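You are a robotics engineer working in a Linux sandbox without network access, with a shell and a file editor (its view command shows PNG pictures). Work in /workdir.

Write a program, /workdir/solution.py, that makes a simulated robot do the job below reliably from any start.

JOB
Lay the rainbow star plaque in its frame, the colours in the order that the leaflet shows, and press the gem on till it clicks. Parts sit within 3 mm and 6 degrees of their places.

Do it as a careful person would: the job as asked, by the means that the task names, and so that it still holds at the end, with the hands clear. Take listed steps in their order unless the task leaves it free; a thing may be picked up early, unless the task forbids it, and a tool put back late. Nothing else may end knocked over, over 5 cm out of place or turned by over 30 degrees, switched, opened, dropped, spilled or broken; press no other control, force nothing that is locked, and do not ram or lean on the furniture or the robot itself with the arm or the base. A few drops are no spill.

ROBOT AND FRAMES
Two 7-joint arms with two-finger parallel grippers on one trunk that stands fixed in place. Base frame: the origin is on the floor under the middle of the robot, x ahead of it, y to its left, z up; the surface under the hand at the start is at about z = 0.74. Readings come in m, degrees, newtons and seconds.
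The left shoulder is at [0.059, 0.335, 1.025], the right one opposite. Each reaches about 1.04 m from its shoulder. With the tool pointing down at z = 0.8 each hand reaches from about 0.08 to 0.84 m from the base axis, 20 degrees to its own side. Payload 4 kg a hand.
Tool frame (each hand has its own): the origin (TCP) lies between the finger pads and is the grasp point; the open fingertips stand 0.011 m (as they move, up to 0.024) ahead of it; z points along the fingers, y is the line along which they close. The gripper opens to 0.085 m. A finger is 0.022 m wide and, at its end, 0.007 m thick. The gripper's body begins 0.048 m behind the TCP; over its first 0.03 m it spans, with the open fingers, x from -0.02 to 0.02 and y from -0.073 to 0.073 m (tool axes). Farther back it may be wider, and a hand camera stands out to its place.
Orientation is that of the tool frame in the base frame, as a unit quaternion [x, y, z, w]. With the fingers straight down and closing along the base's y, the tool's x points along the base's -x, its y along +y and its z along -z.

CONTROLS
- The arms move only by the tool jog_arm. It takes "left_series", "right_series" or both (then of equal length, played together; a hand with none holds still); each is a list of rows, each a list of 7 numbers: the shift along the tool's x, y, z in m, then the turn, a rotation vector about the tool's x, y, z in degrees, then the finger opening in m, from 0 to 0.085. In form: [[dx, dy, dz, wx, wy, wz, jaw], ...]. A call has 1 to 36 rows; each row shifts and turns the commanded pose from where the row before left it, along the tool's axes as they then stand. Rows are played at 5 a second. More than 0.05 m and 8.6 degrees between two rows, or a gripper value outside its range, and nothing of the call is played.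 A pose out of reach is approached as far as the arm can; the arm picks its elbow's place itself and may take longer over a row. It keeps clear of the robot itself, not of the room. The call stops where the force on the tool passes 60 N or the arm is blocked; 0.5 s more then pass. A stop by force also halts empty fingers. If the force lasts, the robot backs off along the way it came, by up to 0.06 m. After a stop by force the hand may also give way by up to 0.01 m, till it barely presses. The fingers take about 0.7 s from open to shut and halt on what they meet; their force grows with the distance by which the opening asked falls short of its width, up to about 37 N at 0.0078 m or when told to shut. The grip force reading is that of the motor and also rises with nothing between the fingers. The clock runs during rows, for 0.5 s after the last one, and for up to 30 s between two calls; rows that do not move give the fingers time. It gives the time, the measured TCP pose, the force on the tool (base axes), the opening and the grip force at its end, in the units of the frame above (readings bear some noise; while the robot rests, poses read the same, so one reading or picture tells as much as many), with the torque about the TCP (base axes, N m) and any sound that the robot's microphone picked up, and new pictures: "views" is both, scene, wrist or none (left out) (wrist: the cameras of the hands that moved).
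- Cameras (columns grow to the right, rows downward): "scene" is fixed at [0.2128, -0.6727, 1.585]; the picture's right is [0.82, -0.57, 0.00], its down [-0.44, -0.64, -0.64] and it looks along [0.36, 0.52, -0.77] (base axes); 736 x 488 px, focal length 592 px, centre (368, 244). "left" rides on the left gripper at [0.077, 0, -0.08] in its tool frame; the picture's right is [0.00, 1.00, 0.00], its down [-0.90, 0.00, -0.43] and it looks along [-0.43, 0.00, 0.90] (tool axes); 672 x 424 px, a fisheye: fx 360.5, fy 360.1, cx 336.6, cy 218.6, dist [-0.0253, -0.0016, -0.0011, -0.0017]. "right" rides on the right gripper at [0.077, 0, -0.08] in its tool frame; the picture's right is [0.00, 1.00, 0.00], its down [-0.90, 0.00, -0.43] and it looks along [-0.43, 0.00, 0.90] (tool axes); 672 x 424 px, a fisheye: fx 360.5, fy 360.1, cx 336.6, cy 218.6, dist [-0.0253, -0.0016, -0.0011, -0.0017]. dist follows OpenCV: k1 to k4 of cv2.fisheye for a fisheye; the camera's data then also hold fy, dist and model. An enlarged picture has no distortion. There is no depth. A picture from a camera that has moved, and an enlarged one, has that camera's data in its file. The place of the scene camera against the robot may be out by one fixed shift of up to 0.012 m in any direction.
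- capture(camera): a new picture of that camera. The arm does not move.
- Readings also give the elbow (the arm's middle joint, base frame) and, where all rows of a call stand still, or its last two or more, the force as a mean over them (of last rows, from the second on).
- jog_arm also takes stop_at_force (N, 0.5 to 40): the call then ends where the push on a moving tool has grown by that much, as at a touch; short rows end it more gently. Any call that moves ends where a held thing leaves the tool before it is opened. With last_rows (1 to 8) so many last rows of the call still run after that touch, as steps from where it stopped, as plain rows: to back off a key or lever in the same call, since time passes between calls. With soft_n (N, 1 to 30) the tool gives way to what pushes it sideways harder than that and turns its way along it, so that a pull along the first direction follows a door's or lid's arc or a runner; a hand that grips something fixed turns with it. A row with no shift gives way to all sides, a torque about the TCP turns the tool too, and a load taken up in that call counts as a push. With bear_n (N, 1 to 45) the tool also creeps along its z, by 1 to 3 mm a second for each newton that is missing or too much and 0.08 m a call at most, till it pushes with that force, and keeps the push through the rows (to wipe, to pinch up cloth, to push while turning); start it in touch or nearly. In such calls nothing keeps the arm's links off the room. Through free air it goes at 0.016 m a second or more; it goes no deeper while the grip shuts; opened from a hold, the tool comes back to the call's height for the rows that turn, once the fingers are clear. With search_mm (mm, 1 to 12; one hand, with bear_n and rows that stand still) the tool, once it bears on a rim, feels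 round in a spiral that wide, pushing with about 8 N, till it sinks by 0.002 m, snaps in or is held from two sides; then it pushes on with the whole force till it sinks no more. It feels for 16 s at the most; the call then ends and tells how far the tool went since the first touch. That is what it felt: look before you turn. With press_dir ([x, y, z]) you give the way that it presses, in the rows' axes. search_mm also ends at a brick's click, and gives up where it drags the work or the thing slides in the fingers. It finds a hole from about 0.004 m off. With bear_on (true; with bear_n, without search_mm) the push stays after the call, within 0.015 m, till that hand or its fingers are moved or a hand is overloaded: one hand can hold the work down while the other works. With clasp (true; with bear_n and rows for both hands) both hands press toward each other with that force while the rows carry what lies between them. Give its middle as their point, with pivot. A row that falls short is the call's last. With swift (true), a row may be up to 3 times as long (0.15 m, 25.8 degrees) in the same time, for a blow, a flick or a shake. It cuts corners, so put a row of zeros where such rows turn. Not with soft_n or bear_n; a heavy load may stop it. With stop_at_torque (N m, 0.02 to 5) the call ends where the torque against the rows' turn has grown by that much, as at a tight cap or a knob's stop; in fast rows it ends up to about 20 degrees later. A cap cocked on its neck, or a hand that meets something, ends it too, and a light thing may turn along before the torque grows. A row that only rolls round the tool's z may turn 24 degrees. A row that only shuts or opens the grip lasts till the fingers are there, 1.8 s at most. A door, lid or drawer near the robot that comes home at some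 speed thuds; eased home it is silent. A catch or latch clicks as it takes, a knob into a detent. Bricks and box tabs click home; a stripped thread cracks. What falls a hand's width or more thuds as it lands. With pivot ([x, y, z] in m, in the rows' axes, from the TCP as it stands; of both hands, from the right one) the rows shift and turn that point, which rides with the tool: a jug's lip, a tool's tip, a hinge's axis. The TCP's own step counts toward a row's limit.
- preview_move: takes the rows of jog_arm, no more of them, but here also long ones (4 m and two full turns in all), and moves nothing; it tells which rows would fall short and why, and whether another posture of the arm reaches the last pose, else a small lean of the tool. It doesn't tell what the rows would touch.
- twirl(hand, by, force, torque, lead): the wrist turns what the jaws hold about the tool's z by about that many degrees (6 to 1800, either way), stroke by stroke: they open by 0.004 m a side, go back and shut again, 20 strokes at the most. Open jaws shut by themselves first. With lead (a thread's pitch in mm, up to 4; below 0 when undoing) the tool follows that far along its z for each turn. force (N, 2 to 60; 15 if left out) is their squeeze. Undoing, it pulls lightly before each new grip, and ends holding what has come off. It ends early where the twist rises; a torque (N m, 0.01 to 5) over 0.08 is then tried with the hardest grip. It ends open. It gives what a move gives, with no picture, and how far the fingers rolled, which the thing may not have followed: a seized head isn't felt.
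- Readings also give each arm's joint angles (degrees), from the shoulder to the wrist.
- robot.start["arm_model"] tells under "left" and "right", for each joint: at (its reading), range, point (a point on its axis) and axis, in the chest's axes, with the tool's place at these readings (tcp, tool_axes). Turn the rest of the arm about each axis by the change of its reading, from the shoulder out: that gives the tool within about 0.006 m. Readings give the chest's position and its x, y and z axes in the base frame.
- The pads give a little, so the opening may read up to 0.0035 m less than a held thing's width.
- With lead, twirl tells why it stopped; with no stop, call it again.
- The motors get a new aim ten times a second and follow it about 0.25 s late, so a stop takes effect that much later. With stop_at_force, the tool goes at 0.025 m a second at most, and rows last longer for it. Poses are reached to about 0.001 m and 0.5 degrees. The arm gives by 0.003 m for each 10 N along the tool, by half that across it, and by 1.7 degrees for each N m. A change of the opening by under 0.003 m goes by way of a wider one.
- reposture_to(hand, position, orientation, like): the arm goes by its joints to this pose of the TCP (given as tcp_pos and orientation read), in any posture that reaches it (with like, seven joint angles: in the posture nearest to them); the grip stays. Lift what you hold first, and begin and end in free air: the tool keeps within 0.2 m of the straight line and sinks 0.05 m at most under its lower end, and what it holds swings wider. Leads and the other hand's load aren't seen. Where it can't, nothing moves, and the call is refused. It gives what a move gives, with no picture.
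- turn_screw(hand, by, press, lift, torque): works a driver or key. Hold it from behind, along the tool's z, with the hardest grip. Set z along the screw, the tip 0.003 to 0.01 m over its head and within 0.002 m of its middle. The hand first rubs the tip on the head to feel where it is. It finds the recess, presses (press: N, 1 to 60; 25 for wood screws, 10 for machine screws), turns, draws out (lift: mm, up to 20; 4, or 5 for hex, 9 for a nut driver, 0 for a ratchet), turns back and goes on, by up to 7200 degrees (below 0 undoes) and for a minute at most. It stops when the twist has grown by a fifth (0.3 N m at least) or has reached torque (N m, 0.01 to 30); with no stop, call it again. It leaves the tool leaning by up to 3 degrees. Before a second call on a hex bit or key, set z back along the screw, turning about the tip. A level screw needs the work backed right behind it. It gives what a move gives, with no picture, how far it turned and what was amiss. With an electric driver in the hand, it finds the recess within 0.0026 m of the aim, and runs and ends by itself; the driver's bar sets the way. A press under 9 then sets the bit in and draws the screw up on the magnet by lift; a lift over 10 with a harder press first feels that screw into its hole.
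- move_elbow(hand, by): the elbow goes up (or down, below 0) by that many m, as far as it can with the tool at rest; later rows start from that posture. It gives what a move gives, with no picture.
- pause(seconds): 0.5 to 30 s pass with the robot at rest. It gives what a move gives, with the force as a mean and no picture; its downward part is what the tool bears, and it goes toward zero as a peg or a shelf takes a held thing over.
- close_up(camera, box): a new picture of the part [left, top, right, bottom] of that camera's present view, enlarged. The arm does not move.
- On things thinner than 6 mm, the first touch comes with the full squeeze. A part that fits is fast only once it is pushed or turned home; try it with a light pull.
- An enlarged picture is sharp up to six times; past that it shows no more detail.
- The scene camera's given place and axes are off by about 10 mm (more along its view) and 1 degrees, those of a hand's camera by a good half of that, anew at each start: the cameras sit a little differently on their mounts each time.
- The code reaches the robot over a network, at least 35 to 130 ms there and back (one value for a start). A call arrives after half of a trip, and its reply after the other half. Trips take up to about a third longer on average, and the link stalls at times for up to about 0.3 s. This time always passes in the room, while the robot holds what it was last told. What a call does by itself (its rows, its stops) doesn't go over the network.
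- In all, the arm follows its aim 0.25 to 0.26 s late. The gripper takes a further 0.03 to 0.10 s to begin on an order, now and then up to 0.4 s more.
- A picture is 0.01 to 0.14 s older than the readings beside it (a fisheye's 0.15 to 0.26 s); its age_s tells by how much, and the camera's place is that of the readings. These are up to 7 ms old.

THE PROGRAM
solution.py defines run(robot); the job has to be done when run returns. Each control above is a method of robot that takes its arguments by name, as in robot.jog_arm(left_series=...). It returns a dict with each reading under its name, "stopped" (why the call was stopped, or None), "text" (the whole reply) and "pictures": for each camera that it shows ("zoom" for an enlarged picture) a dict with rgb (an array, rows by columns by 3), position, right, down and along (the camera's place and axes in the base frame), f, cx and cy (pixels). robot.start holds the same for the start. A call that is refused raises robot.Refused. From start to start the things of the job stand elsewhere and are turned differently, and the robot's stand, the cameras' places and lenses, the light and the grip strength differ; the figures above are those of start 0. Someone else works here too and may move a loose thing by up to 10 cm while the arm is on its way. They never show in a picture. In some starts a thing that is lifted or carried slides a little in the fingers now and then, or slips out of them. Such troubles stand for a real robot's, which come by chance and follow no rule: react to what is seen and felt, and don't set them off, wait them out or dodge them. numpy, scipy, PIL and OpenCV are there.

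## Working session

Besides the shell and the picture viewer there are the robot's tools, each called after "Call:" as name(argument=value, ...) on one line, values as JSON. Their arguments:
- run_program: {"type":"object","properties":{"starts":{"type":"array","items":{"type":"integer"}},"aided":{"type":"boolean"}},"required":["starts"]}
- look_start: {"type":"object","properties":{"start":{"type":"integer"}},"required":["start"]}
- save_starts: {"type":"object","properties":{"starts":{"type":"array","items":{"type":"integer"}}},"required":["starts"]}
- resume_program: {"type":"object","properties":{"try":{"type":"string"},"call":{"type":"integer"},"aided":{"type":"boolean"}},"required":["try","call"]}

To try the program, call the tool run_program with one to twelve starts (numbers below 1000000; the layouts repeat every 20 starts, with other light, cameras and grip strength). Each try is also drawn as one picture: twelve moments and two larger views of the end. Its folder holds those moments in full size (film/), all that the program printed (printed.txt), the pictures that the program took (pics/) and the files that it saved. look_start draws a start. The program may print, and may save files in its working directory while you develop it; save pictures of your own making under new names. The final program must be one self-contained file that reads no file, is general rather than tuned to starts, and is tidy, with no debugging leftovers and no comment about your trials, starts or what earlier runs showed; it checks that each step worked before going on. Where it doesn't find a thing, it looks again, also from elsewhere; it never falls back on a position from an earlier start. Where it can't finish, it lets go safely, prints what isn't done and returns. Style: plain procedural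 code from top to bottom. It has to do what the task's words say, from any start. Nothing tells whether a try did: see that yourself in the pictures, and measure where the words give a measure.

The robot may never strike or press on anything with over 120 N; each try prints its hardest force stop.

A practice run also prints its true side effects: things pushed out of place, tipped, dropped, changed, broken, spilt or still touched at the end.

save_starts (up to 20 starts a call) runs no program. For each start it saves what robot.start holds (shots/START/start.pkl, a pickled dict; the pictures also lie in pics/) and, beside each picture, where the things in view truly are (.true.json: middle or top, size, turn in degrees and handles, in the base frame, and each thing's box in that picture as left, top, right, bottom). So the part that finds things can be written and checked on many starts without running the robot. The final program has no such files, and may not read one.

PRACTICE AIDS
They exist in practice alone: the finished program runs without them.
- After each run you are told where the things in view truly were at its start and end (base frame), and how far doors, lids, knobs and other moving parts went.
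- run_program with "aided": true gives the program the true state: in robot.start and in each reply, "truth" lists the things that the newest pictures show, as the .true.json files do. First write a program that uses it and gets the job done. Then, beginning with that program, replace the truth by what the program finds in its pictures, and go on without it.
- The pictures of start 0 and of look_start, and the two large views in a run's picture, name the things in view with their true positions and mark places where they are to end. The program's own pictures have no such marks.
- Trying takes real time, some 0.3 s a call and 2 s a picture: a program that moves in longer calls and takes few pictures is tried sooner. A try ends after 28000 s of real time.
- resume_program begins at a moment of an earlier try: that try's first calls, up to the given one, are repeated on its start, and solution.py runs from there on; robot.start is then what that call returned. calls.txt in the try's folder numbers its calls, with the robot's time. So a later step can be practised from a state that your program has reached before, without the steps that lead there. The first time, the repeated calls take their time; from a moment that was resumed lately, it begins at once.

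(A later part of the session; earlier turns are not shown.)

Call:
run_program(starts=[0], aided=true)

```text
start 0: the program ran to its end; ended at 613 s after 242 calls; force stops 0; side effects: none; picture: runs/008_start0/film.png
truly, at the start (base frame, m): plaque frame middle [0.614, -0.08, 0.759], turned -90.0 degrees; low diamond tile middle [0.378, 0.112, 0.746], turned 110.0 degrees; tall diamond tile middle [0.634, 0.117, 0.75], turned 165.0 degrees; low diamond tile middle [0.371, 0.211, 0.746], turned 114.0 degrees; tall diamond tile middle [0.414, -0.237, 0.75], turned -107.0 degrees; low diamond tile middle [0.5, 0.09, 0.746], turned -125.0 degrees; tall diamond tile middle [0.387, 0.038, 0.75], turned 6.0 degrees; low diamond tile middle [0.453, -0.148, 0.746], turned 112.0 degrees; tall diamond tile middle [0.756, -0.373, 0.75], turned 51.0 degrees; low diamond tile middle [0.514, -0.245, 0.746], turned -28.0 degrees; tall diamond tile middle [0.531, 0.193, 0.75], turned 6.0 degrees; low diamond tile middle [0.538, -0.339, 0.746], turned 30.0 degrees; tall diamond tile middle [0.699, -0.282, 0.75], turned -33.0 degrees; centre gem middle [0.453, -0.439, 0.748], turned -142.0 degrees; faceted bead middle [0.509, 0.324, 0.76], turned -90.0 degrees; large bead middle [0.559, 0.324, 0.763], turned -90.0 degrees
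truly, at the end (base frame, m): plaque frame middle [0.618, -0.085, 0.759], turned -91.0 degrees; low diamond tile middle [0.565, -0.114, 0.756], turned 119.0 degrees; tall diamond tile middle [0.654, -0.086, 0.76], turned 179.0 degrees; low diamond tile middle [0.566, -0.054, 0.756], turned 59.0 degrees; tall diamond tile middle [0.635, -0.117, 0.76], turned -61.0 degrees; low diamond tile middle [0.67, -0.116, 0.756], turned -121.0 degrees; tall diamond tile middle [0.599, -0.116, 0.76], turned -121.0 degrees; low diamond tile middle [0.618, -0.025, 0.756], turned -1.0 degrees; tall diamond tile middle [0.582, -0.085, 0.76], turned 179.0 degrees; low diamond tile middle [0.671, -0.055, 0.756], turned -61.0 degrees; tall diamond tile middle [0.6, -0.053, 0.76], turned -61.0 degrees; low diamond tile middle [0.617, -0.145, 0.756], turned -1.0 degrees; tall diamond tile middle [0.635, -0.054, 0.76], turned -122.0 degrees; centre gem middle [0.618, -0.085, 0.779], turned -160.0 degrees; round bead middle [0.509, 0.376, 0.76], turned -90.0 degrees; faceted bead middle [0.509, 0.324, 0.76], turned -90.0 degrees
the fingers didn't close on the part
the white part isn't where it was
the pink part isn't where it was
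the pink part isn't where it was
the pink part isn't where it was
```

View /workdir/runs/008_start0/film.png

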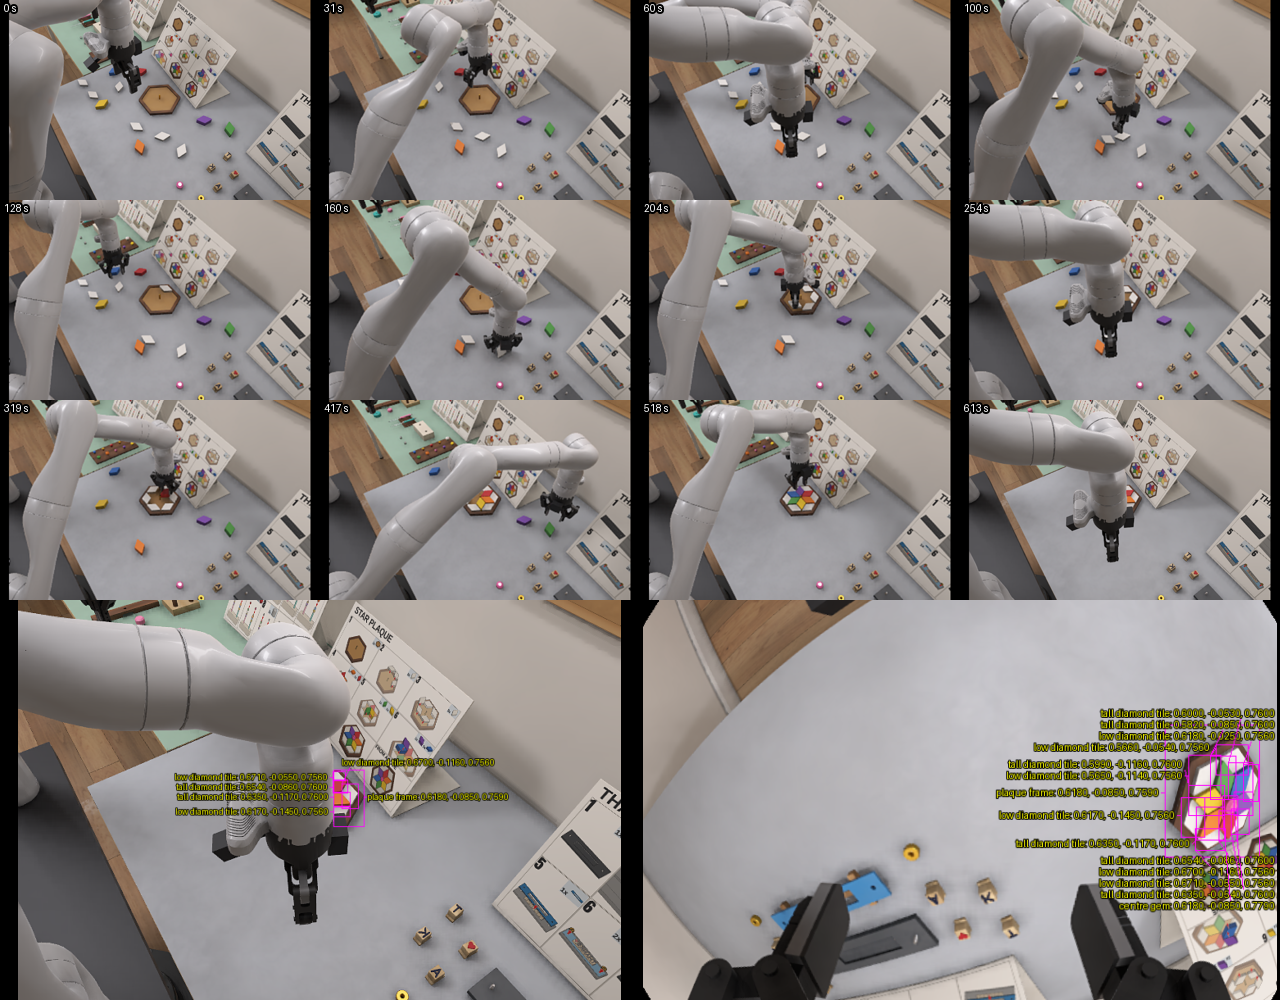

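```bash
cd /workdir/runs/008_start0; grep -v "  mv\|travel\|^left\|^right\|^chest\|inspect" log.txt | cut -c1-260 | sed 's/np.float64//g' | head -90
```

```text
[0 0] straighten t: 2.2
[0 0] straighten t: 4.5
[10 39] calibrate right [613.864 -79.912  -0.155   2.774  -5.969  -3.12   -6.399  -7.773   0.364] [0.816 1.    0.849 0.986 1.   ] [[0.18, 0.02, 0.07], [0.09, -0.05, 0.0], [-0.36, 0.48, 0.04], [-0.05, -0.12, -0.09], [-0.03, -0.07, 0.06]]
[17 68] calibrate left [614.1   -79.864   0.323   1.593   0.253  -5.738   4.833  11.706   4.615] [0.959 0.907 0.919 1.    0.98 ] [[0.12, 0.24, 0.12], [0.04, -0.19, -0.01], [0.03, 0.09, 0.02], [-0.01, -0.1, -0.05], [-0.07, 0.06, -0.02]]
[17 68] colours 0.8181819 ['red', 'orange', 'yellow', 'green', 'blue', 'purple']
[17 68] leaflets [[0.617, 0.478, 0.617, 0.63], [0.718, -0.216, 0.734, -0.026], [0.793, 0.52, 0.793, 0.698], [1.003, -0.678, 1.0, -0.41], [0.718, -0.218, 0.755, 0.206], [0.793, 0.318, 0.79, 0.698], [1.008, -0.674, 1.005, -0.468], [0.726, -0.14, 0.76, 0.21], [0.
[17 68] part pink [  0.453  -0.441   0.74  -14.922] [0.729 0.794]
[17 68] part white [ 0.501  0.091  0.74  55.226] [0.901 0.806]
[17 68] part orange [ 0.415 -0.238  0.74  72.934] [0.935 0.755]
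[17 68] part white [  0.454  -0.149   0.74  111.37 ] [0.882 0.823]
[17 68] part green [ 0.757 -0.375  0.74  50.525] [0.835 1.   ]
[17 68] part purple [  0.7    -0.283   0.74  147.757] [0.826 0.928]
[17 68] part white [ 0.539 -0.339  0.74  30.062] [0.919 0.794]
[17 68] part white [  0.379   0.112   0.74  110.122] [0.923 0.845]
[17 68] part yellow [0.388 0.038 0.74  5.938] [0.924 0.979]
[17 68] part red [  0.635   0.117   0.74  165.678] [0.902 0.99 ]
[17 68] part blue [0.531 0.192 0.74  5.96 ] [0.885 0.988]
[17 68] part white [  0.516  -0.246   0.74  151.895] [0.895 0.99 ]
[17 68] part white [  0.371   0.211   0.74  113.9  ] [0.971 1.   ]
[17 68] plan white [  0.454  -0.149   0.74  111.37 ] right {'angle': 30, 'width': 0.0341, 'tilt': 0, 'height': (0.0052), 'shift': (0.0), 'cost': 0.0} [  0.454  -0.149   0.768 -38.63    0.   ] [  0.666  -0.05    0.778 -29.677   0.   ] 0.53
[20 88] seen white [  0.453  -0.147   0.74  112.593] ((0.8826666666666667), 0.8674698795180723)
[20 88] plan white [  0.453  -0.147   0.74  112.593] right {'angle': 30, 'width': 0.0341, 'tilt': 0, 'height': (0.0052), 'shift': (0.0), 'cost': 0.0} [  0.453  -0.147   0.768 -37.407   0.   ] [  0.666  -0.05    0.778 -29.677   0.   ] 0.02
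[23 94] gripped 0.0 27.8 [-0.119 -0.    28.5  ] -1.1260469496158227
[23 94] MISHAP the fingers didn't close on the part
[25 98] plan white [  0.516  -0.246   0.74  151.895] right {'angle': -30, 'width': 0.0341, 'tilt': 0, 'height': (0.0052), 'shift': (0.0), 'cost': 0.0} [  0.516  -0.246   0.768 -58.105   0.   ] [  0.666  -0.05    0.778 -89.677   0.   ] 0.13
[26 100] seen white [  0.514  -0.245   0.74  151.744] ((0.9540540540540541), 0.8636363636363636)
[26 100] plan white [  0.514  -0.245   0.74  151.744] right {'angle': -30, 'width': 0.0341, 'tilt': 0, 'height': (0.0052), 'shift': (0.0), 'cost': 0.0} [  0.514  -0.245   0.768 -58.256   0.   ] [  0.666  -0.05    0.778 -89.677   0.   ] 0.11
[29 107] gripped 0.0341 37.1 [-1.127 -0.    30.405] -0.5126578439688653
[31 112] frame [ 0.121  0.256 -0.506] 0.88
[31 112] load [ 0.919 -0.139 -0.011 -0.025 -0.264  0.136] 0.62 free [-2.253  0.213  3.138  0.058 -3.14  -0.473] 0.98
[33 116] lowered white 0 1.8 2.5 [ 0.591 -0.204  2.497]
[37 124] frame [ 1.356 -0.059 -0.435] 0.94
[37 124] plan white [ 0.501  0.091  0.74  55.226] right {'angle': 30, 'width': 0.0341, 'tilt': 0, 'height': (0.0052), 'shift': (0.0), 'cost': 0.0} [  0.501   0.091   0.768 -94.774   0.   ] [  0.667  -0.11    0.778 -90.618   0.   ] 0.13
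[38 128] seen white [ 0.501  0.091  0.74  54.662] ((0.9259259259259259), 0.8924731182795699)
[38 128] plan white [ 0.501  0.091  0.74  54.662] right {'angle': 30, 'width': 0.0341, 'tilt': 0, 'height': (0.0052), 'shift': (0.0), 'cost': 0.0} [  0.501   0.091   0.768 -95.338   0.   ] [  0.667  -0.11    0.778 -90.618   0.   ] 0.07
[41 134] gripped 0.0339 36.9 [-0.356  0.    30.203] 0.9105080117878088
[43 139] frame [0.311 0.19  0.084] 0.79
[43 139] load [-0.361  0.101  0.11  -0.026  0.304  0.369] 0.81 free [-1.414  0.37   1.912  0.147  0.027  0.497] 0.97
[45 144] lowered white 0 1.8 1.5 [-0.929 -0.886  1.497]
[49 152] frame [ 2.254 -0.422 -0.307] 0.92
[49 152] plan white [ 0.538 -0.339  0.74  30.452] right {'angle': 30, 'width': 0.0341, 'tilt': 0, 'height': (0.0052), 'shift': (0.0), 'cost': 0.0} [   0.538   -0.339    0.768 -119.548    0.   ] [   0.617   -0.14     0.778 -150.84     0.   ]
[50 155] seen white [ 0.538 -0.339  0.74  29.935] ((0.9549071618037135), 0.8409090909090909)
[50 155] plan white [ 0.538 -0.339  0.74  29.935] right {'angle': 30, 'width': 0.0341, 'tilt': 0, 'height': (0.0052), 'shift': (0.0), 'cost': 0.0} [   0.538   -0.339    0.768 -120.065    0.   ] [   0.617   -0.14     0.778 -150.84     0.   ]
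[53 161] gripped 0.0341 36.8 [-0.301  0.    28.598] 1.4925599649003796
[55 166] frame [-0.02  -0.86  -0.111] 0.65
[55 166] load [ 0.006  0.229  0.104 -0.013  0.362  0.211] 0.81 free [-0.741  0.375  1.336  0.095  0.323  0.372] 0.88
[57 171] lowered white 0 1.8 1.5 [ 0.318 -0.655  1.501]
[61 179] frame [ 0.665 -3.492 -0.021] 0.92
[61 179] plan white [  0.46   -0.226   0.74  114.862] right {'angle': 30, 'width': 0.0341, 'tilt': 0, 'height': (0.0052), 'shift': (-0.002), 'cost': 0.25} [   0.462   -0.227    0.768 -215.138    0.   ] [   0.568   -0.114    0.778 -210.972  
[62 183] MISHAP the white part isn't where it was
[64 186] plan white [  0.379   0.113   0.74  109.233] right {'angle': 30, 'width': 0.0341, 'tilt': 0, 'height': (0.0052), 'shift': (0.0), 'cost': 0.0} [   0.379    0.113    0.768 -220.767    0.   ] [   0.566   -0.113    0.778 -210.972    0.
[65 190] seen white [  0.379   0.112   0.74  109.474] ((0.9066666666666666), 0.9156626506024096)
[65 190] plan white [  0.379   0.112   0.74  109.474] right {'angle': 30, 'width': 0.0341, 'tilt': 0, 'height': (0.0052), 'shift': (0.0), 'cost': 0.0} [   0.379    0.112    0.768 -220.526    0.   ] [   0.566   -0.113    0.778 -210.972    0.
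[68 197] gripped 0.0339 37.0 [-0.166  0.    28.101] 0.5316000239543999
[70 202] frame [-0.58  -0.188  0.102] 0.8
[70 202] load [-0.007 -0.01   0.06  -0.021  0.101  0.37 ] 0.8 free [-1.692  0.447  2.436  0.006 -1.463  0.396] 0.94
[72 207] lowered white 0 1.8 3.2 [-0.621 -0.723  3.199]
[76 215] frame [-2.57  -1.134 -0.175] 0.94
[76 215] plan white [  0.371   0.211   0.74  113.9  ] right {'angle': 30, 'width': 0.0341, 'tilt': 0, 'height': (0.0052), 'shift': (0.0), 'cost': 0.0} [   0.371    0.211    0.768 -216.1      0.   ] [   0.564   -0.055    0.778 -271.045    0.
[77 219] seen white [  0.371   0.211   0.74  113.611] ((0.9129287598944591), 0.927710843373494)
[77 219] plan white [  0.371   0.211   0.74  113.611] right {'angle': 30, 'width': 0.0341, 'tilt': 0, 'height': (0.0052), 'shift': (0.0), 'cost': 0.0} [   0.371    0.211    0.768 -216.389    0.   ] [   0.564   -0.055    0.778 -271.045    0.
[80 226] gripped 0.0345 36.4 [ 0.096 -0.    29.4  ] -0.5435112360531472
[82 231] frame [-0.647  0.503 -0.12 ] 0.76
[82 231] load [ 1.167  0.52   0.14  -0.006  0.167  0.255] 0.8 free [-0.151  0.447  2.184 -0.09  -2.362  1.306] 0.97
[84 236] lowered white 0 1.8 2.2 [-0.     0.277  2.207]
[88 243] frame [-2.754  0.198 -0.172] 0.93
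[93 262] plan white [  0.46   -0.227   0.74  115.862] right {'angle': 30, 'width': 0.0341, 'tilt': 4, 'height': (0.005711547474123585), 'shift': (0.0027673212111853783), 'cost': 0.4424500897298752} [  0.461  -0.228   0.769 -34.138   4.   ] 
[94 265] seen white [  0.459  -0.226   0.74  114.987] ((0.8696808510638298), 0.9036144578313253)
[94 265] plan white [  0.459  -0.226   0.74  114.987] right {'angle': 30, 'width': 0.0341, 'tilt': 4, 'height': (0.005711547474123585), 'shift': (0.0027673212111853783), 'cost': 0.4424500897298752} [  0.46   -0.226   0.769 -35.013   4.   ] 
[97 272] gripped 0.034 36.4 [ 4.012  0.    28.295] 1.01420073485911
[99 279] frame [ 0.537  0.191 -0.017] 0.79
[99 279] load [ 0.273  0.254  0.113 -0.004  0.326  0.148] 0.79 free [-0.383  0.307  1.33   0.113  0.533  0.308] 0.94
[101 284] lowered white 0 1.8 1.7 [0.392 0.737 1.681]
[105 292] frame [ 0.178  0.707 -0.061] 0.95
[105 292] plan red [  0.636   0.115   0.74  166.215] right {'angle': 30, 'width': 0.0341, 'tilt': -8, 'height': (0.014220602740373815), 'shift': (-0.0015309041105607197), 'cost': 0.5443310539518174} [   0.635    0.115    0.777 -163.785   -8
[106 295] seen red [  0.634   0.116   0.74  165.286] ((0.8855291576673866), 0.898876404494382)
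[106 295] plan red [  0.634   0.116   0.74  165.286] right {'angle': 30, 'width': 0.0341, 'tilt': -8, 'height': (0.014220602740373815), 'shift': (-0.0015309041105607197), 'cost': 0.5443310539518174} [   0.632    0.116    0.777 -164.714   -8
[109 301] gripped 0.0342 36.7 [-3.241 -0.    37.614] -0.2194219854029789
[111 306] frame [ 0.06   0.665 -0.067] 0.82
[111 306] load [ 0.315  0.042  0.13  -0.022  0.105  0.096] 0.7 free [-0.695  0.343  1.902  0.107 -0.126 -0.052] 0.94
[113 311] lowered red 0 1.8 11.6 [ 0.503  0.325 11.644]
[115 314] frame [-0.432 -0.355  0.095] 0.87
[115 314] load [ 0.004  0.02   0.116 -0.021  0.138  0.156] 0.7 free [-1.036  0.36   1.925  0.123 -0.078 -0.034] 0.93
[117 319] lowered red 1 1.8 11.1 [ 0.834  1.327 11.144]
[119 322] frame [0.643 0.437 0.083] 0.85
[119 322] load [ 0.031  0.017  0.113 -0.025  0.073  0.132] 0.71 free [-1.066  0.357  1.97   0.105 -0.215 -0.004] 0.93
[121 328] lowered red 2 1.8 1.0 [ 0.116 -0.042  1.049]
[125 334] frame [ 0.078  0.268 -0.003] 0.95
[125 334] plan orange [ 0.414 -0.236  0.74  73.407] right {'angle': -30, 'width': 0.0341, 'tilt': 0, 'height': (0.013200000000000002), 'shift': (0.002), 'cost': 0.25} [   0.413   -0.238    0.776 -136.593    0.   ] [  0.63   -0.115   0.786 -
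[126 338] seen orange [ 0.414 -0.237  0.74  72.907] ((0.9022869022869023), 0.9887640449438202)
```

```bash
cd /workdir/runs/008_start0; grep -v "  mv\|travel\|^left\|^right\|^chest\|inspect\| plan " log.txt | cut -c1-200 | sed 's/np.float64//g' | tail -n +68; grep inspect log.txt | tail -12; grep inspect log.txt | awk '{if($1!=p)print; p=$1}'
```

```text
[119 322] frame [0.643 0.437 0.083] 0.85
[119 322] load [ 0.031  0.017  0.113 -0.025  0.073  0.132] 0.71 free [-1.066  0.357  1.97   0.105 -0.215 -0.004] 0.93
[121 328] lowered red 2 1.8 1.0 [ 0.116 -0.042  1.049]
[125 334] frame [ 0.078  0.268 -0.003] 0.95
[126 338] seen orange [ 0.414 -0.237  0.74  72.907] ((0.9022869022869023), 0.9887640449438202)
[129 344] gripped 0.0346 37.6 [ 1.36  -0.    37.199] -0.8690091496684538
[131 349] frame [ 0.746 -0.272  0.126] 0.75
[131 349] load [ 0.637  0.657  0.11   0.041 -0.242  0.137] 0.63 free [-1.05   0.223  2.213  0.055 -1.808  0.047] 0.98
[133 354] lowered orange 0 1.8 11.6 [ 0.406 -0.13  11.603]
[135 356] frame [-0.22  -0.094 -0.008] 0.76
[135 356] load [ 0.007  0.67   0.087  0.053 -0.264  0.072] 0.64 free [-1.676  0.215  2.198  0.077 -1.815  0.008] 0.98
[137 362] lowered orange 1 8.3 11.5 [ 0.731 -0.127 11.503]
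[139 365] frame [-0.145  0.062  0.223] 0.72
[139 365] load [ 0.033  0.643  0.093  0.04  -0.2    0.148] 0.63 free [-1.724  0.224  2.235  0.075 -1.854 -0.045] 0.99
[141 371] lowered orange 2 1.8 1.8 [-0.25   0.578  1.803]
[145 377] frame [ 0.402 -0.734 -0.25 ] 0.9
[146 381] seen yellow [0.387 0.038 0.74  5.125] ((0.8918918918918919), 0.9404761904761905)
[149 387] gripped 0.0342 36.9 [ 1.902  0.    37.303] 0.3584086892892593
[151 394] frame [ 0.149 -0.024  0.082] 0.74
[151 394] load [ 0.468  0.17   0.231  0.062 -0.036  0.212] 0.68 free [-0.54   0.178  2.088  0.007 -0.434 -0.095] 0.93
[153 399] lowered yellow 0 1.8 11.7 [ 0.691  0.274 11.699]
[155 402] frame [ 0.127 -0.306  0.082] 0.74
[155 402] load [ 0.005  0.244  0.241  0.073 -0.069  0.138] 0.68 free [-0.989  0.187  2.02   0.05  -0.277 -0.099] 0.95
[157 408] lowered yellow 1 1.8 1.0 [-0.277  0.411  0.999]
[161 414] frame [-0.118 -0.491 -0.118] 0.9
[162 417] seen green [ 0.756 -0.374  0.74  50.765] ((0.8686440677966102), 0.9444444444444444)
[165 424] gripped 0.0342 37.0 [-3.315  0.    36.459] 0.11868904278288708
[167 431] frame [-0.116  0.526  0.032] 0.86
[167 431] load [ 0.15   0.358  0.159  0.017 -0.006  0.356] 0.62 free [-0.904  0.196  1.994 -0.131 -0.02   0.255] 0.93
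[169 437] lowered green 0 1.8 0.2 [-0.692  0.135  0.21 ]
[173 443] frame [-0.097 -0.298  0.033] 0.91
[175 454] seen blue [0.531 0.193 0.74  6.493] ((0.8670756646216768), 0.9642857142857143)
[178 460] gripped 0.0341 37.3 [ 3.369 -0.    36.757] -1.223429591028483
[180 466] frame [0.404 0.612 0.361] 0.68
[180 466] load [ 0.145 -0.519  0.148  0.039  0.188 -0.242] 0.64 free [-0.57  -0.622  1.773 -0.045  0.419 -0.586] 0.96
[182 471] lowered blue 0 1.8 11.5 [-0.222 -1.407 11.492]
[184 474] frame [ 0.278 -1.246 -0.017] 0.69
[184 474] load [-0.003 -0.449  0.129  0.05   0.206 -0.355] 0.65 free [-0.767 -0.628  1.874 -0.064  0.416 -0.59 ] 0.94
[186 480] lowered blue 1 1.8 2.5 [ 0.791 -1.163  2.492]
[190 486] frame [ 0.599 -1.431  0.125] 0.85
[192 495] seen purple [  0.699  -0.282   0.74  147.005] ((0.8513238289205702), 0.90625)
[195 501] gripped 0.0338 36.6 [-0.385 -0.    34.702] -0.25458805376608706
[197 508] frame [-0.247  0.055 -0.354] 0.72
[197 508] load [-0.02  -0.047  0.082 -0.026  0.337  0.334] 0.79 free [-0.852  0.339  1.675  0.123  0.689  0.007] 0.95
[199 513] lowered purple 0 10.8 11.5 [ 0.487  1.12  11.5  ]
[203 520] frame [ 0.05  -0.159 -0.017] 0.9
[204 524] MISHAP the pink part isn't where it was
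[211 543] MISHAP the pink part isn't where it was
[218 560] MISHAP the pink part isn't where it was
[225 577] seen pink [ 0.453 -0.439  0.74  13.766] ((0.7543859649122807), 0.5873015873015873)
[228 584] gripped 0.0256 36.6 [-0.453 -0.    25.701] -0.4820043187438583
[230 590] frame [0.173 0.363 0.002] 0.9
[230 590] load [ 0.061  0.348  0.034  0.001 -0.093  0.001] 0.52 free [-3.564  0.214  5.409  0.169  0.719 -0.598] 0.79
[232 595] gem [ 0.693 -0.322  1.299] t: 595.4
stopped in row 15 (right hand): the force on the tool changed by as much as was asked; the commanded pose now lies on the row's line, as far along as the tool got
[233 598] gem 10 [ 0.893 -0.122 -0.001] t: 597.5
heard: snap
[234 600] gem 20 [1.893 0.278 0.099] t: 599.7
[235 602] gem 30 [ 2.093  0.678 -2.001] t: 601.9
[236 604] gem 40 [ 4.393  1.278 -2.001] t: 604.0
[203 520] inspect purple -300 [1.158 0.709] -1.44 0.85
[203 520] inspect white 30 [0.742 0.578] 0.0 0.87
[203 520] inspect white -30 [0.212 0.577] 0.83 0.66
[203 520] inspect white -90 [ 0.37  -0.195] 0.1 0.48
[203 520] inspect white -150 [ 0.636 -1.436] -3.02 0.45
[203 520] inspect white -210 [ 0.608 -0.849] 0.42 0.74
[203 520] inspect white -270 [1.105 0.302] 0.03 1.0
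[203 520] inspect red 0 [0.591 0.218] 0.03 1.0
[203 520] inspect orange -60 [1.338 0.187] -0.03 0.98
[203 520] inspect yellow -120 [ 1.116 -0.215] 0.44 0.95
[203 520] inspect green -180 [ 1.283 -0.375] 0.14 0.98
[203 520] inspect blue -240 [ 1.344 -0.581] 0.8 0.89
[37 124] inspect white 30 [0.383 0.167] -0.23 1.0
[49 152] inspect white -30 [-0.374 -0.319] 0.05 1.0
[61 179] inspect white -90 [-0.552 -0.846] -0.08 1.0
[76 215] inspect white -150 [-0.77  -0.799] 0.52 1.0
[88 243] inspect white -210 [-0.477 -0.614] 0.11 1.0
[105 292] inspect white -270 [ 0.585 -0.852] 0.08 1.0
[125 334] inspect red 0 [ 1.43  -0.327] 0.01 0.96
[145 377] inspect orange -60 [1.422 0.14 ] 0.16 0.97
[161 414] inspect yellow -120 [1.22  0.018] 0.13 0.95
[173 443] inspect green -180 [ 1.777 -0.501] -0.2 0.85
[190 486] inspect blue -240 [ 1.565 -0.058] 0.3 0.77
[203 520] inspect purple -300 [1.158 0.709] -1.44 0.85
```

```bash
cd /workdir/runs/008_start0; grep "  mv" log.txt | sed -n '18,37p;110,125p' | cut -c1-210 | tr -s ' '; cat > /workdir/dev/views.py <<'E'
import sys,pickle,numpy as np,cv2
d=sys.argv[1]; ims=[]
for n in sys.argv[2:]:
    v=pickle.load(open(f'{d}/v{int(n):03d}.pkl','rb')); im=v['picture']['rgb'].copy(); cv2.putText(im,n,(5,20),0,.7,(255,0,0),2); ims.append(im)
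c=3 if len(ims)>4 else 2
while len(ims)%c: ims.append(ims[0]*0)
cv2.imwrite('/workdir/pics/m.png',np.vstack([np.hstack(ims[i:i+c]) for i in range(0,len(ims),c)])[...,::-1])
E
grep -o "^\[[0-9]* .*VIEW[0-9]*" log.txt | awk '{printf "%s:%s ",$1,$NF}'
```

```text
[18 82] mv l [ 0.397 0.348 1.037 38.244 0. ] [ 0.3 -0.8 -1.6] [-0.2 -0.1 -0.2] w 0.0848 F [-0.8, -0.6, 0.1] j7 139.0 ez 1.4424 
[19 84] mv l [ 0.38 0.38 1.05 27.938 0. ] [ 0. -0.8 -1.2] [-0.2 -0.2 -0.2] w 0.0848 F [0.4, 0.5, -0.3] j7 157.9 ez 1.4429 
[20 88] mv r [ 0.454 -0.149 0.838 -38.63 0. ] [ 0.9 1.1 -0.5] [-0. -0.1 0.1] w 0.0481 F [0.5, -1.2, -1.3] j7 102.5 ez 1.373 VIEW15 
[21 91] mv r [ 0.453 -0.147 0.782 -37.407 0. ] [0.6 0.5 0.8] [ 0.1 -0.1 -0.3] w 0.0481 F [-0.5, 0.7, 0.3] j7 100.0 ez 1.349 
[22 93] mv r [ 0.453 -0.147 0.768 -37.407 0. ] [0.5 1. 0. ] [ 0.1 -0.1 -0.3] w 0.0481 F [-0.6, -0.2, -0.2] j7 99.3 ez 1.3394 {'stop_at_force': 3.0} 
[23 94] mv r [ 0.453 -0.147 0.768 -37.407 0. ] [0.5 1. 0. ] [-0. -0.1 0.2] w 0.0 F [-0.2, -0.4, 0.4] j7 99.6 ez 1.3387 
[24 96] mv r [ 0.453 -0.147 0.768 -37.407 0. ] [0.5 1. 0.1] [-0. -0.1 0.2] w 0.0078 F [0.7, 0.8, 0.2] j7 99.6 ez 1.3387 
[25 98] mv r [ 0.453 -0.147 0.87 -37.407 0. ] [-0.4 0.5 1.2] [-0. -0.1 0.2] w 0.0078 F [0.3, 0.4, 0.2] j7 103.8 ez 1.3853 
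[26 100] mv r [ 0.516 -0.246 0.838 -58.105 0. ] [-0.2 -1.1 2.2] [ 0. 0.3 -0.2] w 0.048 F [0.6, 0.3, -0.2] j7 101.3 ez 1.3657 VIEW16 
[27 103] mv r [ 0.514 -0.245 0.782 -58.256 0. ] [ 0.6 -0.7 0.2] [ 0. 0.3 -0.1] w 0.048 F [-0.1, -0.2, 0.1] j7 99.2 ez 1.3448 
[28 105] mv r [ 0.514 -0.245 0.768 -58.256 0. ] [-0.6 0.8 1.7] [ 0. 0.3 -0.1] w 0.048 F [0.4, 0.5, 1.2] j7 98.6 ez 1.3332 {'stop_at_force': 3.0} 
[29 107] mv r [ 0.514 -0.245 0.768 -58.256 0. ] [-0.3 1.3 1.9] [-0.2 -0.3 -0.1] w 0.0341 F [0.3, 0.2, 0.5] j7 98.1 ez 1.3345 
[30 108] mv r [ 0.514 -0.245 0.814 -58.256 0. ] [-0.5 0.6 -1. ] [0.1 0.2 0.1] w 0.0341 F [0.0, -0.5, -0.4] j7 99.7 ez 1.3556 
[31 112] mv r [ 0.662 -0.05 0.816 -89.677 0.3 ] [-1.2 -0.4 2.2] [-0. 0. 0.2] w 0.0341 F [0.1, 1.0, 0.1] j7 63.5 ez 1.2331 VIEW17 
[32 113] mv r [ 0.663 -0.051 0.798 -90.183 0.3 ] [-0.9 1.3 0.8] [ 0.1 -0.1 0.2] w 0.0341 F [0.5, -0.5, -0.7] j7 62.9 ez 1.2223 
[33 116] mv r [ 0.663 -0.051 0.782 -90.183 0.3 ] [ 0.6 -0.2 0.7] [ 0.1 -0.1 0.2] w 0.0341 F [0.2, -0.4, 1.3] j7 63.1 ez 1.2152 {'stop_at_force': 3.0} 
[34 120] mv r [ 0.668 -0.048 0.782 -90.183 0.3 ] [0.3 0.2 0.5] [ 0.1 -0.1 0.1] w 0.0341 F [0.4, 1.7, 0.5] j7 63.0 ez 1.2117 
[35 121] mv r [ 0.668 -0.048 0.782 -90.183 0.3 ] [ 0.2 0.1 -0.4] [ 0.1 -0.1 -0.5] w 0.0408 F [0.0, -0.2, 0.0] j7 62.6 ez 1.2051 
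[36 122] mv r [ 0.668 -0.048 0.802 -90.183 0.3 ] [ 0.9 0. -0. ] [ 0.1 -0.1 -0.5] w 0.0408 F [0.1, -0.6, 0.4] j7 62.7 ez 1.2171 
[37 124] mv r [ 0.668 -0.048 0.852 -90.183 0.3 ] [ 1.1 -0.6 1.9] [-0.1 0.1 0.2] w 0.0854 F [-0.4, 0.6, -0.1] j7 63.4 ez 1.2326 VIEW18 
[110 303] mv r [ 0.632 0.116 0.823 -164.714 -8. ] [ 0.5 -1.2 0.9] [-0. 0. 0.] w 0.0342 F [0.0, -0.4, -0.5] j7 -11.3 ez 1.1868 
[111 306] mv r [ 0.646 -0.086 0.824 -151.415 -7.978] [0.4 1.6 0.1] [ 0.1 0.1 -0.3] w 0.0342 F [0.5, -1.1, 0.3] j7 26.1 ez 1.2763 VIEW38 
[112 307] mv r [ 0.646 -0.085 0.819 -151.483 -7.978] [ 0.7 1.2 -0.2] [ 0.2 0.2 -0.3] w 0.0342 F [-0.1, 0.3, -0.4] j7 26.2 ez 1.2756 
[113 311] mv r [ 0.646 -0.085 0.789 -151.483 -7.978] [0.5 0.3 9.8] [ 0.1 0.1 -0.2] w 0.0342 F [0.2, 0.1, 0.5] j7 27.7 ez 1.2627 {'stop_at_force': 3.0} stopped in row 16 (right hand): the force on t
[114 312] mv r [ 0.646 -0.085 0.824 -151.483 -7.978] [-0.9 -0.4 1.2] [ 0.1 0.1 -0.2] w 0.0342 F [0.6, 0.2, -0.3] j7 26.8 ez 1.2787 
[115 314] mv r [ 0.646 -0.085 0.824 -151.483 -7.978] [-1. -0.4 1. ] [ 0.1 0.1 -0.2] w 0.0342 F [-0.2, -0.4, 0.8] j7 26.8 ez 1.2787 VIEW39 
[116 315] mv r [ 0.646 -0.086 0.819 -151.388 -7.978] [-0.9 -0.1 0.8] [-0. -0.1 -0.1] w 0.0342 F [0.5, 0.0, 1.0] j7 27.2 ez 1.2769 
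[117 319] mv r [ 0.646 -0.086 0.789 -151.388 -7.978] [0.8 1.3 9.3] [-0. -0.1 -0.1] w 0.0342 F [0.5, 0.4, -0.3] j7 27.5 ez 1.2676 {'stop_at_force': 3.0} stopped in row 17 (right hand): the force on 
[118 321] mv r [ 0.646 -0.086 0.824 -151.388 -7.978] [ 0.6 -0.4 0.3] [-0. -0.1 -0.1] w 0.0342 F [0.4, 0.5, -0.8] j7 26.6 ez 1.2778 
[119 322] mv r [ 0.646 -0.086 0.824 -151.388 -7.978] [ 0.9 -0.1 -0.8] [-0. -0.1 -0.1] w 0.0342 F [1.0, 0.0, 0.0] j7 26.6 ez 1.2786 VIEW40 
[120 323] mv r [ 0.646 -0.085 0.819 -151.305 -7.978] [0.3 1.3 1.5] [-0. -0.1 -0.2] w 0.0342 F [0.3, 0.3, -0.1] j7 26.5 ez 1.2745 
[121 328] mv r [ 0.646 -0.085 0.789 -151.305 -7.978] [ 0.1 -0. -0.8] [-0. -0.1 -0.2] w 0.0342 F [-0.5, 0.6, 0.1] j7 27.5 ez 1.2626 {'stop_at_force': 3.0} 
[122 329] mv r [ 0.647 -0.085 0.789 -151.305 -7.978] [-0.3 -0.1 -0.6] [-0. -0.1 -0.2] w 0.0342 F [-0.7, 0.8, 0.4] j7 27.5 ez 1.2633 
[123 330] mv r [ 0.647 -0.085 0.789 -151.305 -7.978] [-0.2 -0. -0.3] [-0. -0.1 -0.2] w 0.0409 F [-0.2, 0.4, -1.3] j7 27.5 ez 1.2633 
[124 332] mv r [ 0.647 -0.085 0.809 -151.305 -7.978] [ 0.5 0.8 -0.4] [-0. -0.1 -0.2] w 0.0409 F [0.5, 0.3, -0.1] j7 26.6 ez 1.2702 
[125 334] mv r [ 0.647 -0.085 0.859 -151.305 -7.978] [-0.6 0.2 -0.2] [-0.1 0. -0.2] w 0.0851 F [-0.6, -0.1, 0.4] j7 25.3 ez 1.2909 VIEW41 
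[1:VIEW1 [2:VIEW2 [4:VIEW3 [5:VIEW4 [6:VIEW5 [7:VIEW6 [8:VIEW7 [9:VIEW8 [10:VIEW9 [13:VIEW10 [14:VIEW11 [15:VIEW12 [16:VIEW13 [17:VIEW14 [20:VIEW15 [26:VIEW16 [31:VIEW17 [37:VIEW18 [38:VIEW19 [43:VIEW20 [49:VIEW21 [50:VIEW22 [55:VIEW23 [61:VIEW24 [62:VIEW25 [65:VIEW26 [70:VIEW27 [76:VIEW28 [77:VIEW29 [82:VIEW30 [88:VIEW31 [91:VIEW32 [93:VIEW33 [94:VIEW34 [99:VIEW35 [105:VIEW36 [106:VIEW37 [111:VIEW38 [115:VIEW39 [119:VIEW40 [125:VIEW41 [126:VIEW42 [131:VIEW43 [135:VIEW44 [139:VIEW45 [145:VIEW46 [146:VIEW47 [151:VIEW48 [155:VIEW49 [161:VIEW50 [162:VIEW51 [167:VIEW52 [173:VIEW53 [175:VIEW54 [180:VIEW55 [184:VIEW56 [190:VIEW57 [192:VIEW58 [197:VIEW59 [203:VIEW60 [204:VIEW61 [208:VIEW62 [210:VIEW63 [211:VIEW64 [215:VIEW65 [217:VIEW66 [218:VIEW67 [222:VIEW68 [224:VIEW69 [225:VIEW70 [230:VIEW71 [239:VIEW72 
```

```bash
cd /workdir && ls && cat build.sh && wc -l src/* && cat src/a_head.py
```

```text
build.sh
dev
pics
runs
shots
solution.py
src
start0
#!/bin/bash
cd /workdir
if [ "$1" = final ]; then cat src/[a-y]_*.py | grep -v '#D$' > solution.py; else cat src/[a-z]_*.py > solution.py; fi
python3 -m pyflakes solution.py 2>/dev/null; python3 -c "import solution"
  106 src/a_head.py
  301 src/b_vision.py
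  210 src/c_motion.py
  447 src/d_job.py
   27 src/z_dev.py
 1091 total
"""Lay the rainbow star plaque in its frame and press the gem on.

The hand cameras survey the table, read the leaflet and are calibrated on the frame.
Each part is then picked up, measured in the fingers, lowered by touch and checked.
Lengths are in metres, angles in degrees.
"""
import itertools
from types import SimpleNamespace

import cv2
import numpy as np
from scipy.ndimage import gaussian_filter1d, map_coordinates
from scipy.optimize import least_squares
from scipy.spatial.transform import Rotation

SIDE = {"left": 1, "right": -1}

TABLE = 0.740
FLOOR = TABLE + 0.010
RIM = TABLE + 0.015
PIN_TOP = TABLE + 0.038
FRAME_OUTER, FRAME_INNER = 0.0814, 0.0696
STAR_RADIUS, WHITE_RADIUS = 0.03464, 0.060
TILE_WIDTH, GEM_WIDTH = 0.0341, 0.0251
TILE = np.array([[0.031, -0.0018], [0.031, 0.0018], [0, 0.0197],
                 [-0.031, 0.0018], [-0.031, -0.0018], [0, -0.0197]])
LEAFLET_LEAN, LEAFLET_HEIGHT, LEAFLET_DEPTH = 27.0, 0.27, 0.20

HUES = {"red": (0, 12), "orange": (26, 11), "yellow": (55, 16), "green": (115, 30),
        "blue": (215, 25), "purple": (275, 25), "pink": (330, 14)}
RAINBOW = [colour for colour in HUES if colour != "pink"]
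HEIGHT = {"white": 0.013, "pink": 0.016, **dict.fromkeys(RAINBOW, 0.021)}

MAP_ORIGIN, MAP_SIZE = np.array([0.15, -0.70]), np.array([0.96, 1.40])
PLAN_STEP, MAP_STEP = 0.002, 0.001

WRIST_TO_TCP = 0.309
REACH = (0.30, 0.718)
SWING = (2.0, 338.0)
POSTURE = [-20, 25, -50, 82, 18, 85, 145]
CARRY = TABLE + 0.046
HOVER = 0.07
PICK_GAP, LET_GO_GAP = 0.014, 0.007
MOST_DROP = {"white": 0.0028, "pink": 0.0}
SURVEY_SPOTS = [(0.42, 0.22, -10), (0.56, 0.22, 12)]
SEARCH_SPOTS = [(0.56, 0.05, 10), (0.58, 0.38, 12), (0.40, 0.02, -10), (0.40, 0.40, -10)]


class Mishap(Exception):
    """A step that didn't work and has to be begun again."""


# ---------------------------------------------------------------- geometry

def turn(axis, angle):
    return Rotation.from_euler(axis, angle, degrees=True).as_matrix()


def heading(angle):
    return np.array([np.cos(np.radians(angle)), np.sin(np.radians(angle)), 0.0])


def bearing(vector):
    return np.degrees(np.arctan2(vector[1], vector[0]))


def wrap(angle, period=360.0):
    return (angle + period / 2) % period - period / 2


def polygon(apothem, sides):
    angles = (np.arange(sides) + 0.5) * 360 / sides
    return np.array([heading(a)[:2] for a in angles]) * apothem / np.cos(np.pi / sides)


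def solid(*rings):
    """Corners of a body made of (outline, height) rings, the top ring first."""
    return np.array([[[x, y, z] for x, y in outline] for outline, z in rings])


def shape_of(kind):
    """Corners of a thing, about the middle of its underside."""
    if kind == "frame":
        return solid((polygon(FRAME_OUTER, 6), RIM - TABLE), (polygon(FRAME_OUTER, 6), 0))
    if kind == "pink":
        wall = polygon(GEM_WIDTH / 2, 12)
        return solid((wall * 0.58, HEIGHT[kind]), (wall, 0.010), (wall, 0))
    return solid((TILE, HEIGHT[kind]), (TILE, 0))


def placed(points, place):
    """Points of a thing in the base frame; a place is x, y, z of its underside and its turn."""
    return points @ turn("z", place[3]).T + place[:3]


def within(frame, place):
    """A place given in the frame's own axes, in the base frame."""
    return np.r_[placed(place[:3], frame), frame[3] + place[3]]


def relative(frame, place):
    return np.r_[(place[:3] - frame[:3]) @ turn("z", frame[3]), place[3] - frame[3]]


def gap(a, b):
    return float(np.hypot(a[0] - b[0], a[1] - b[1]))
```

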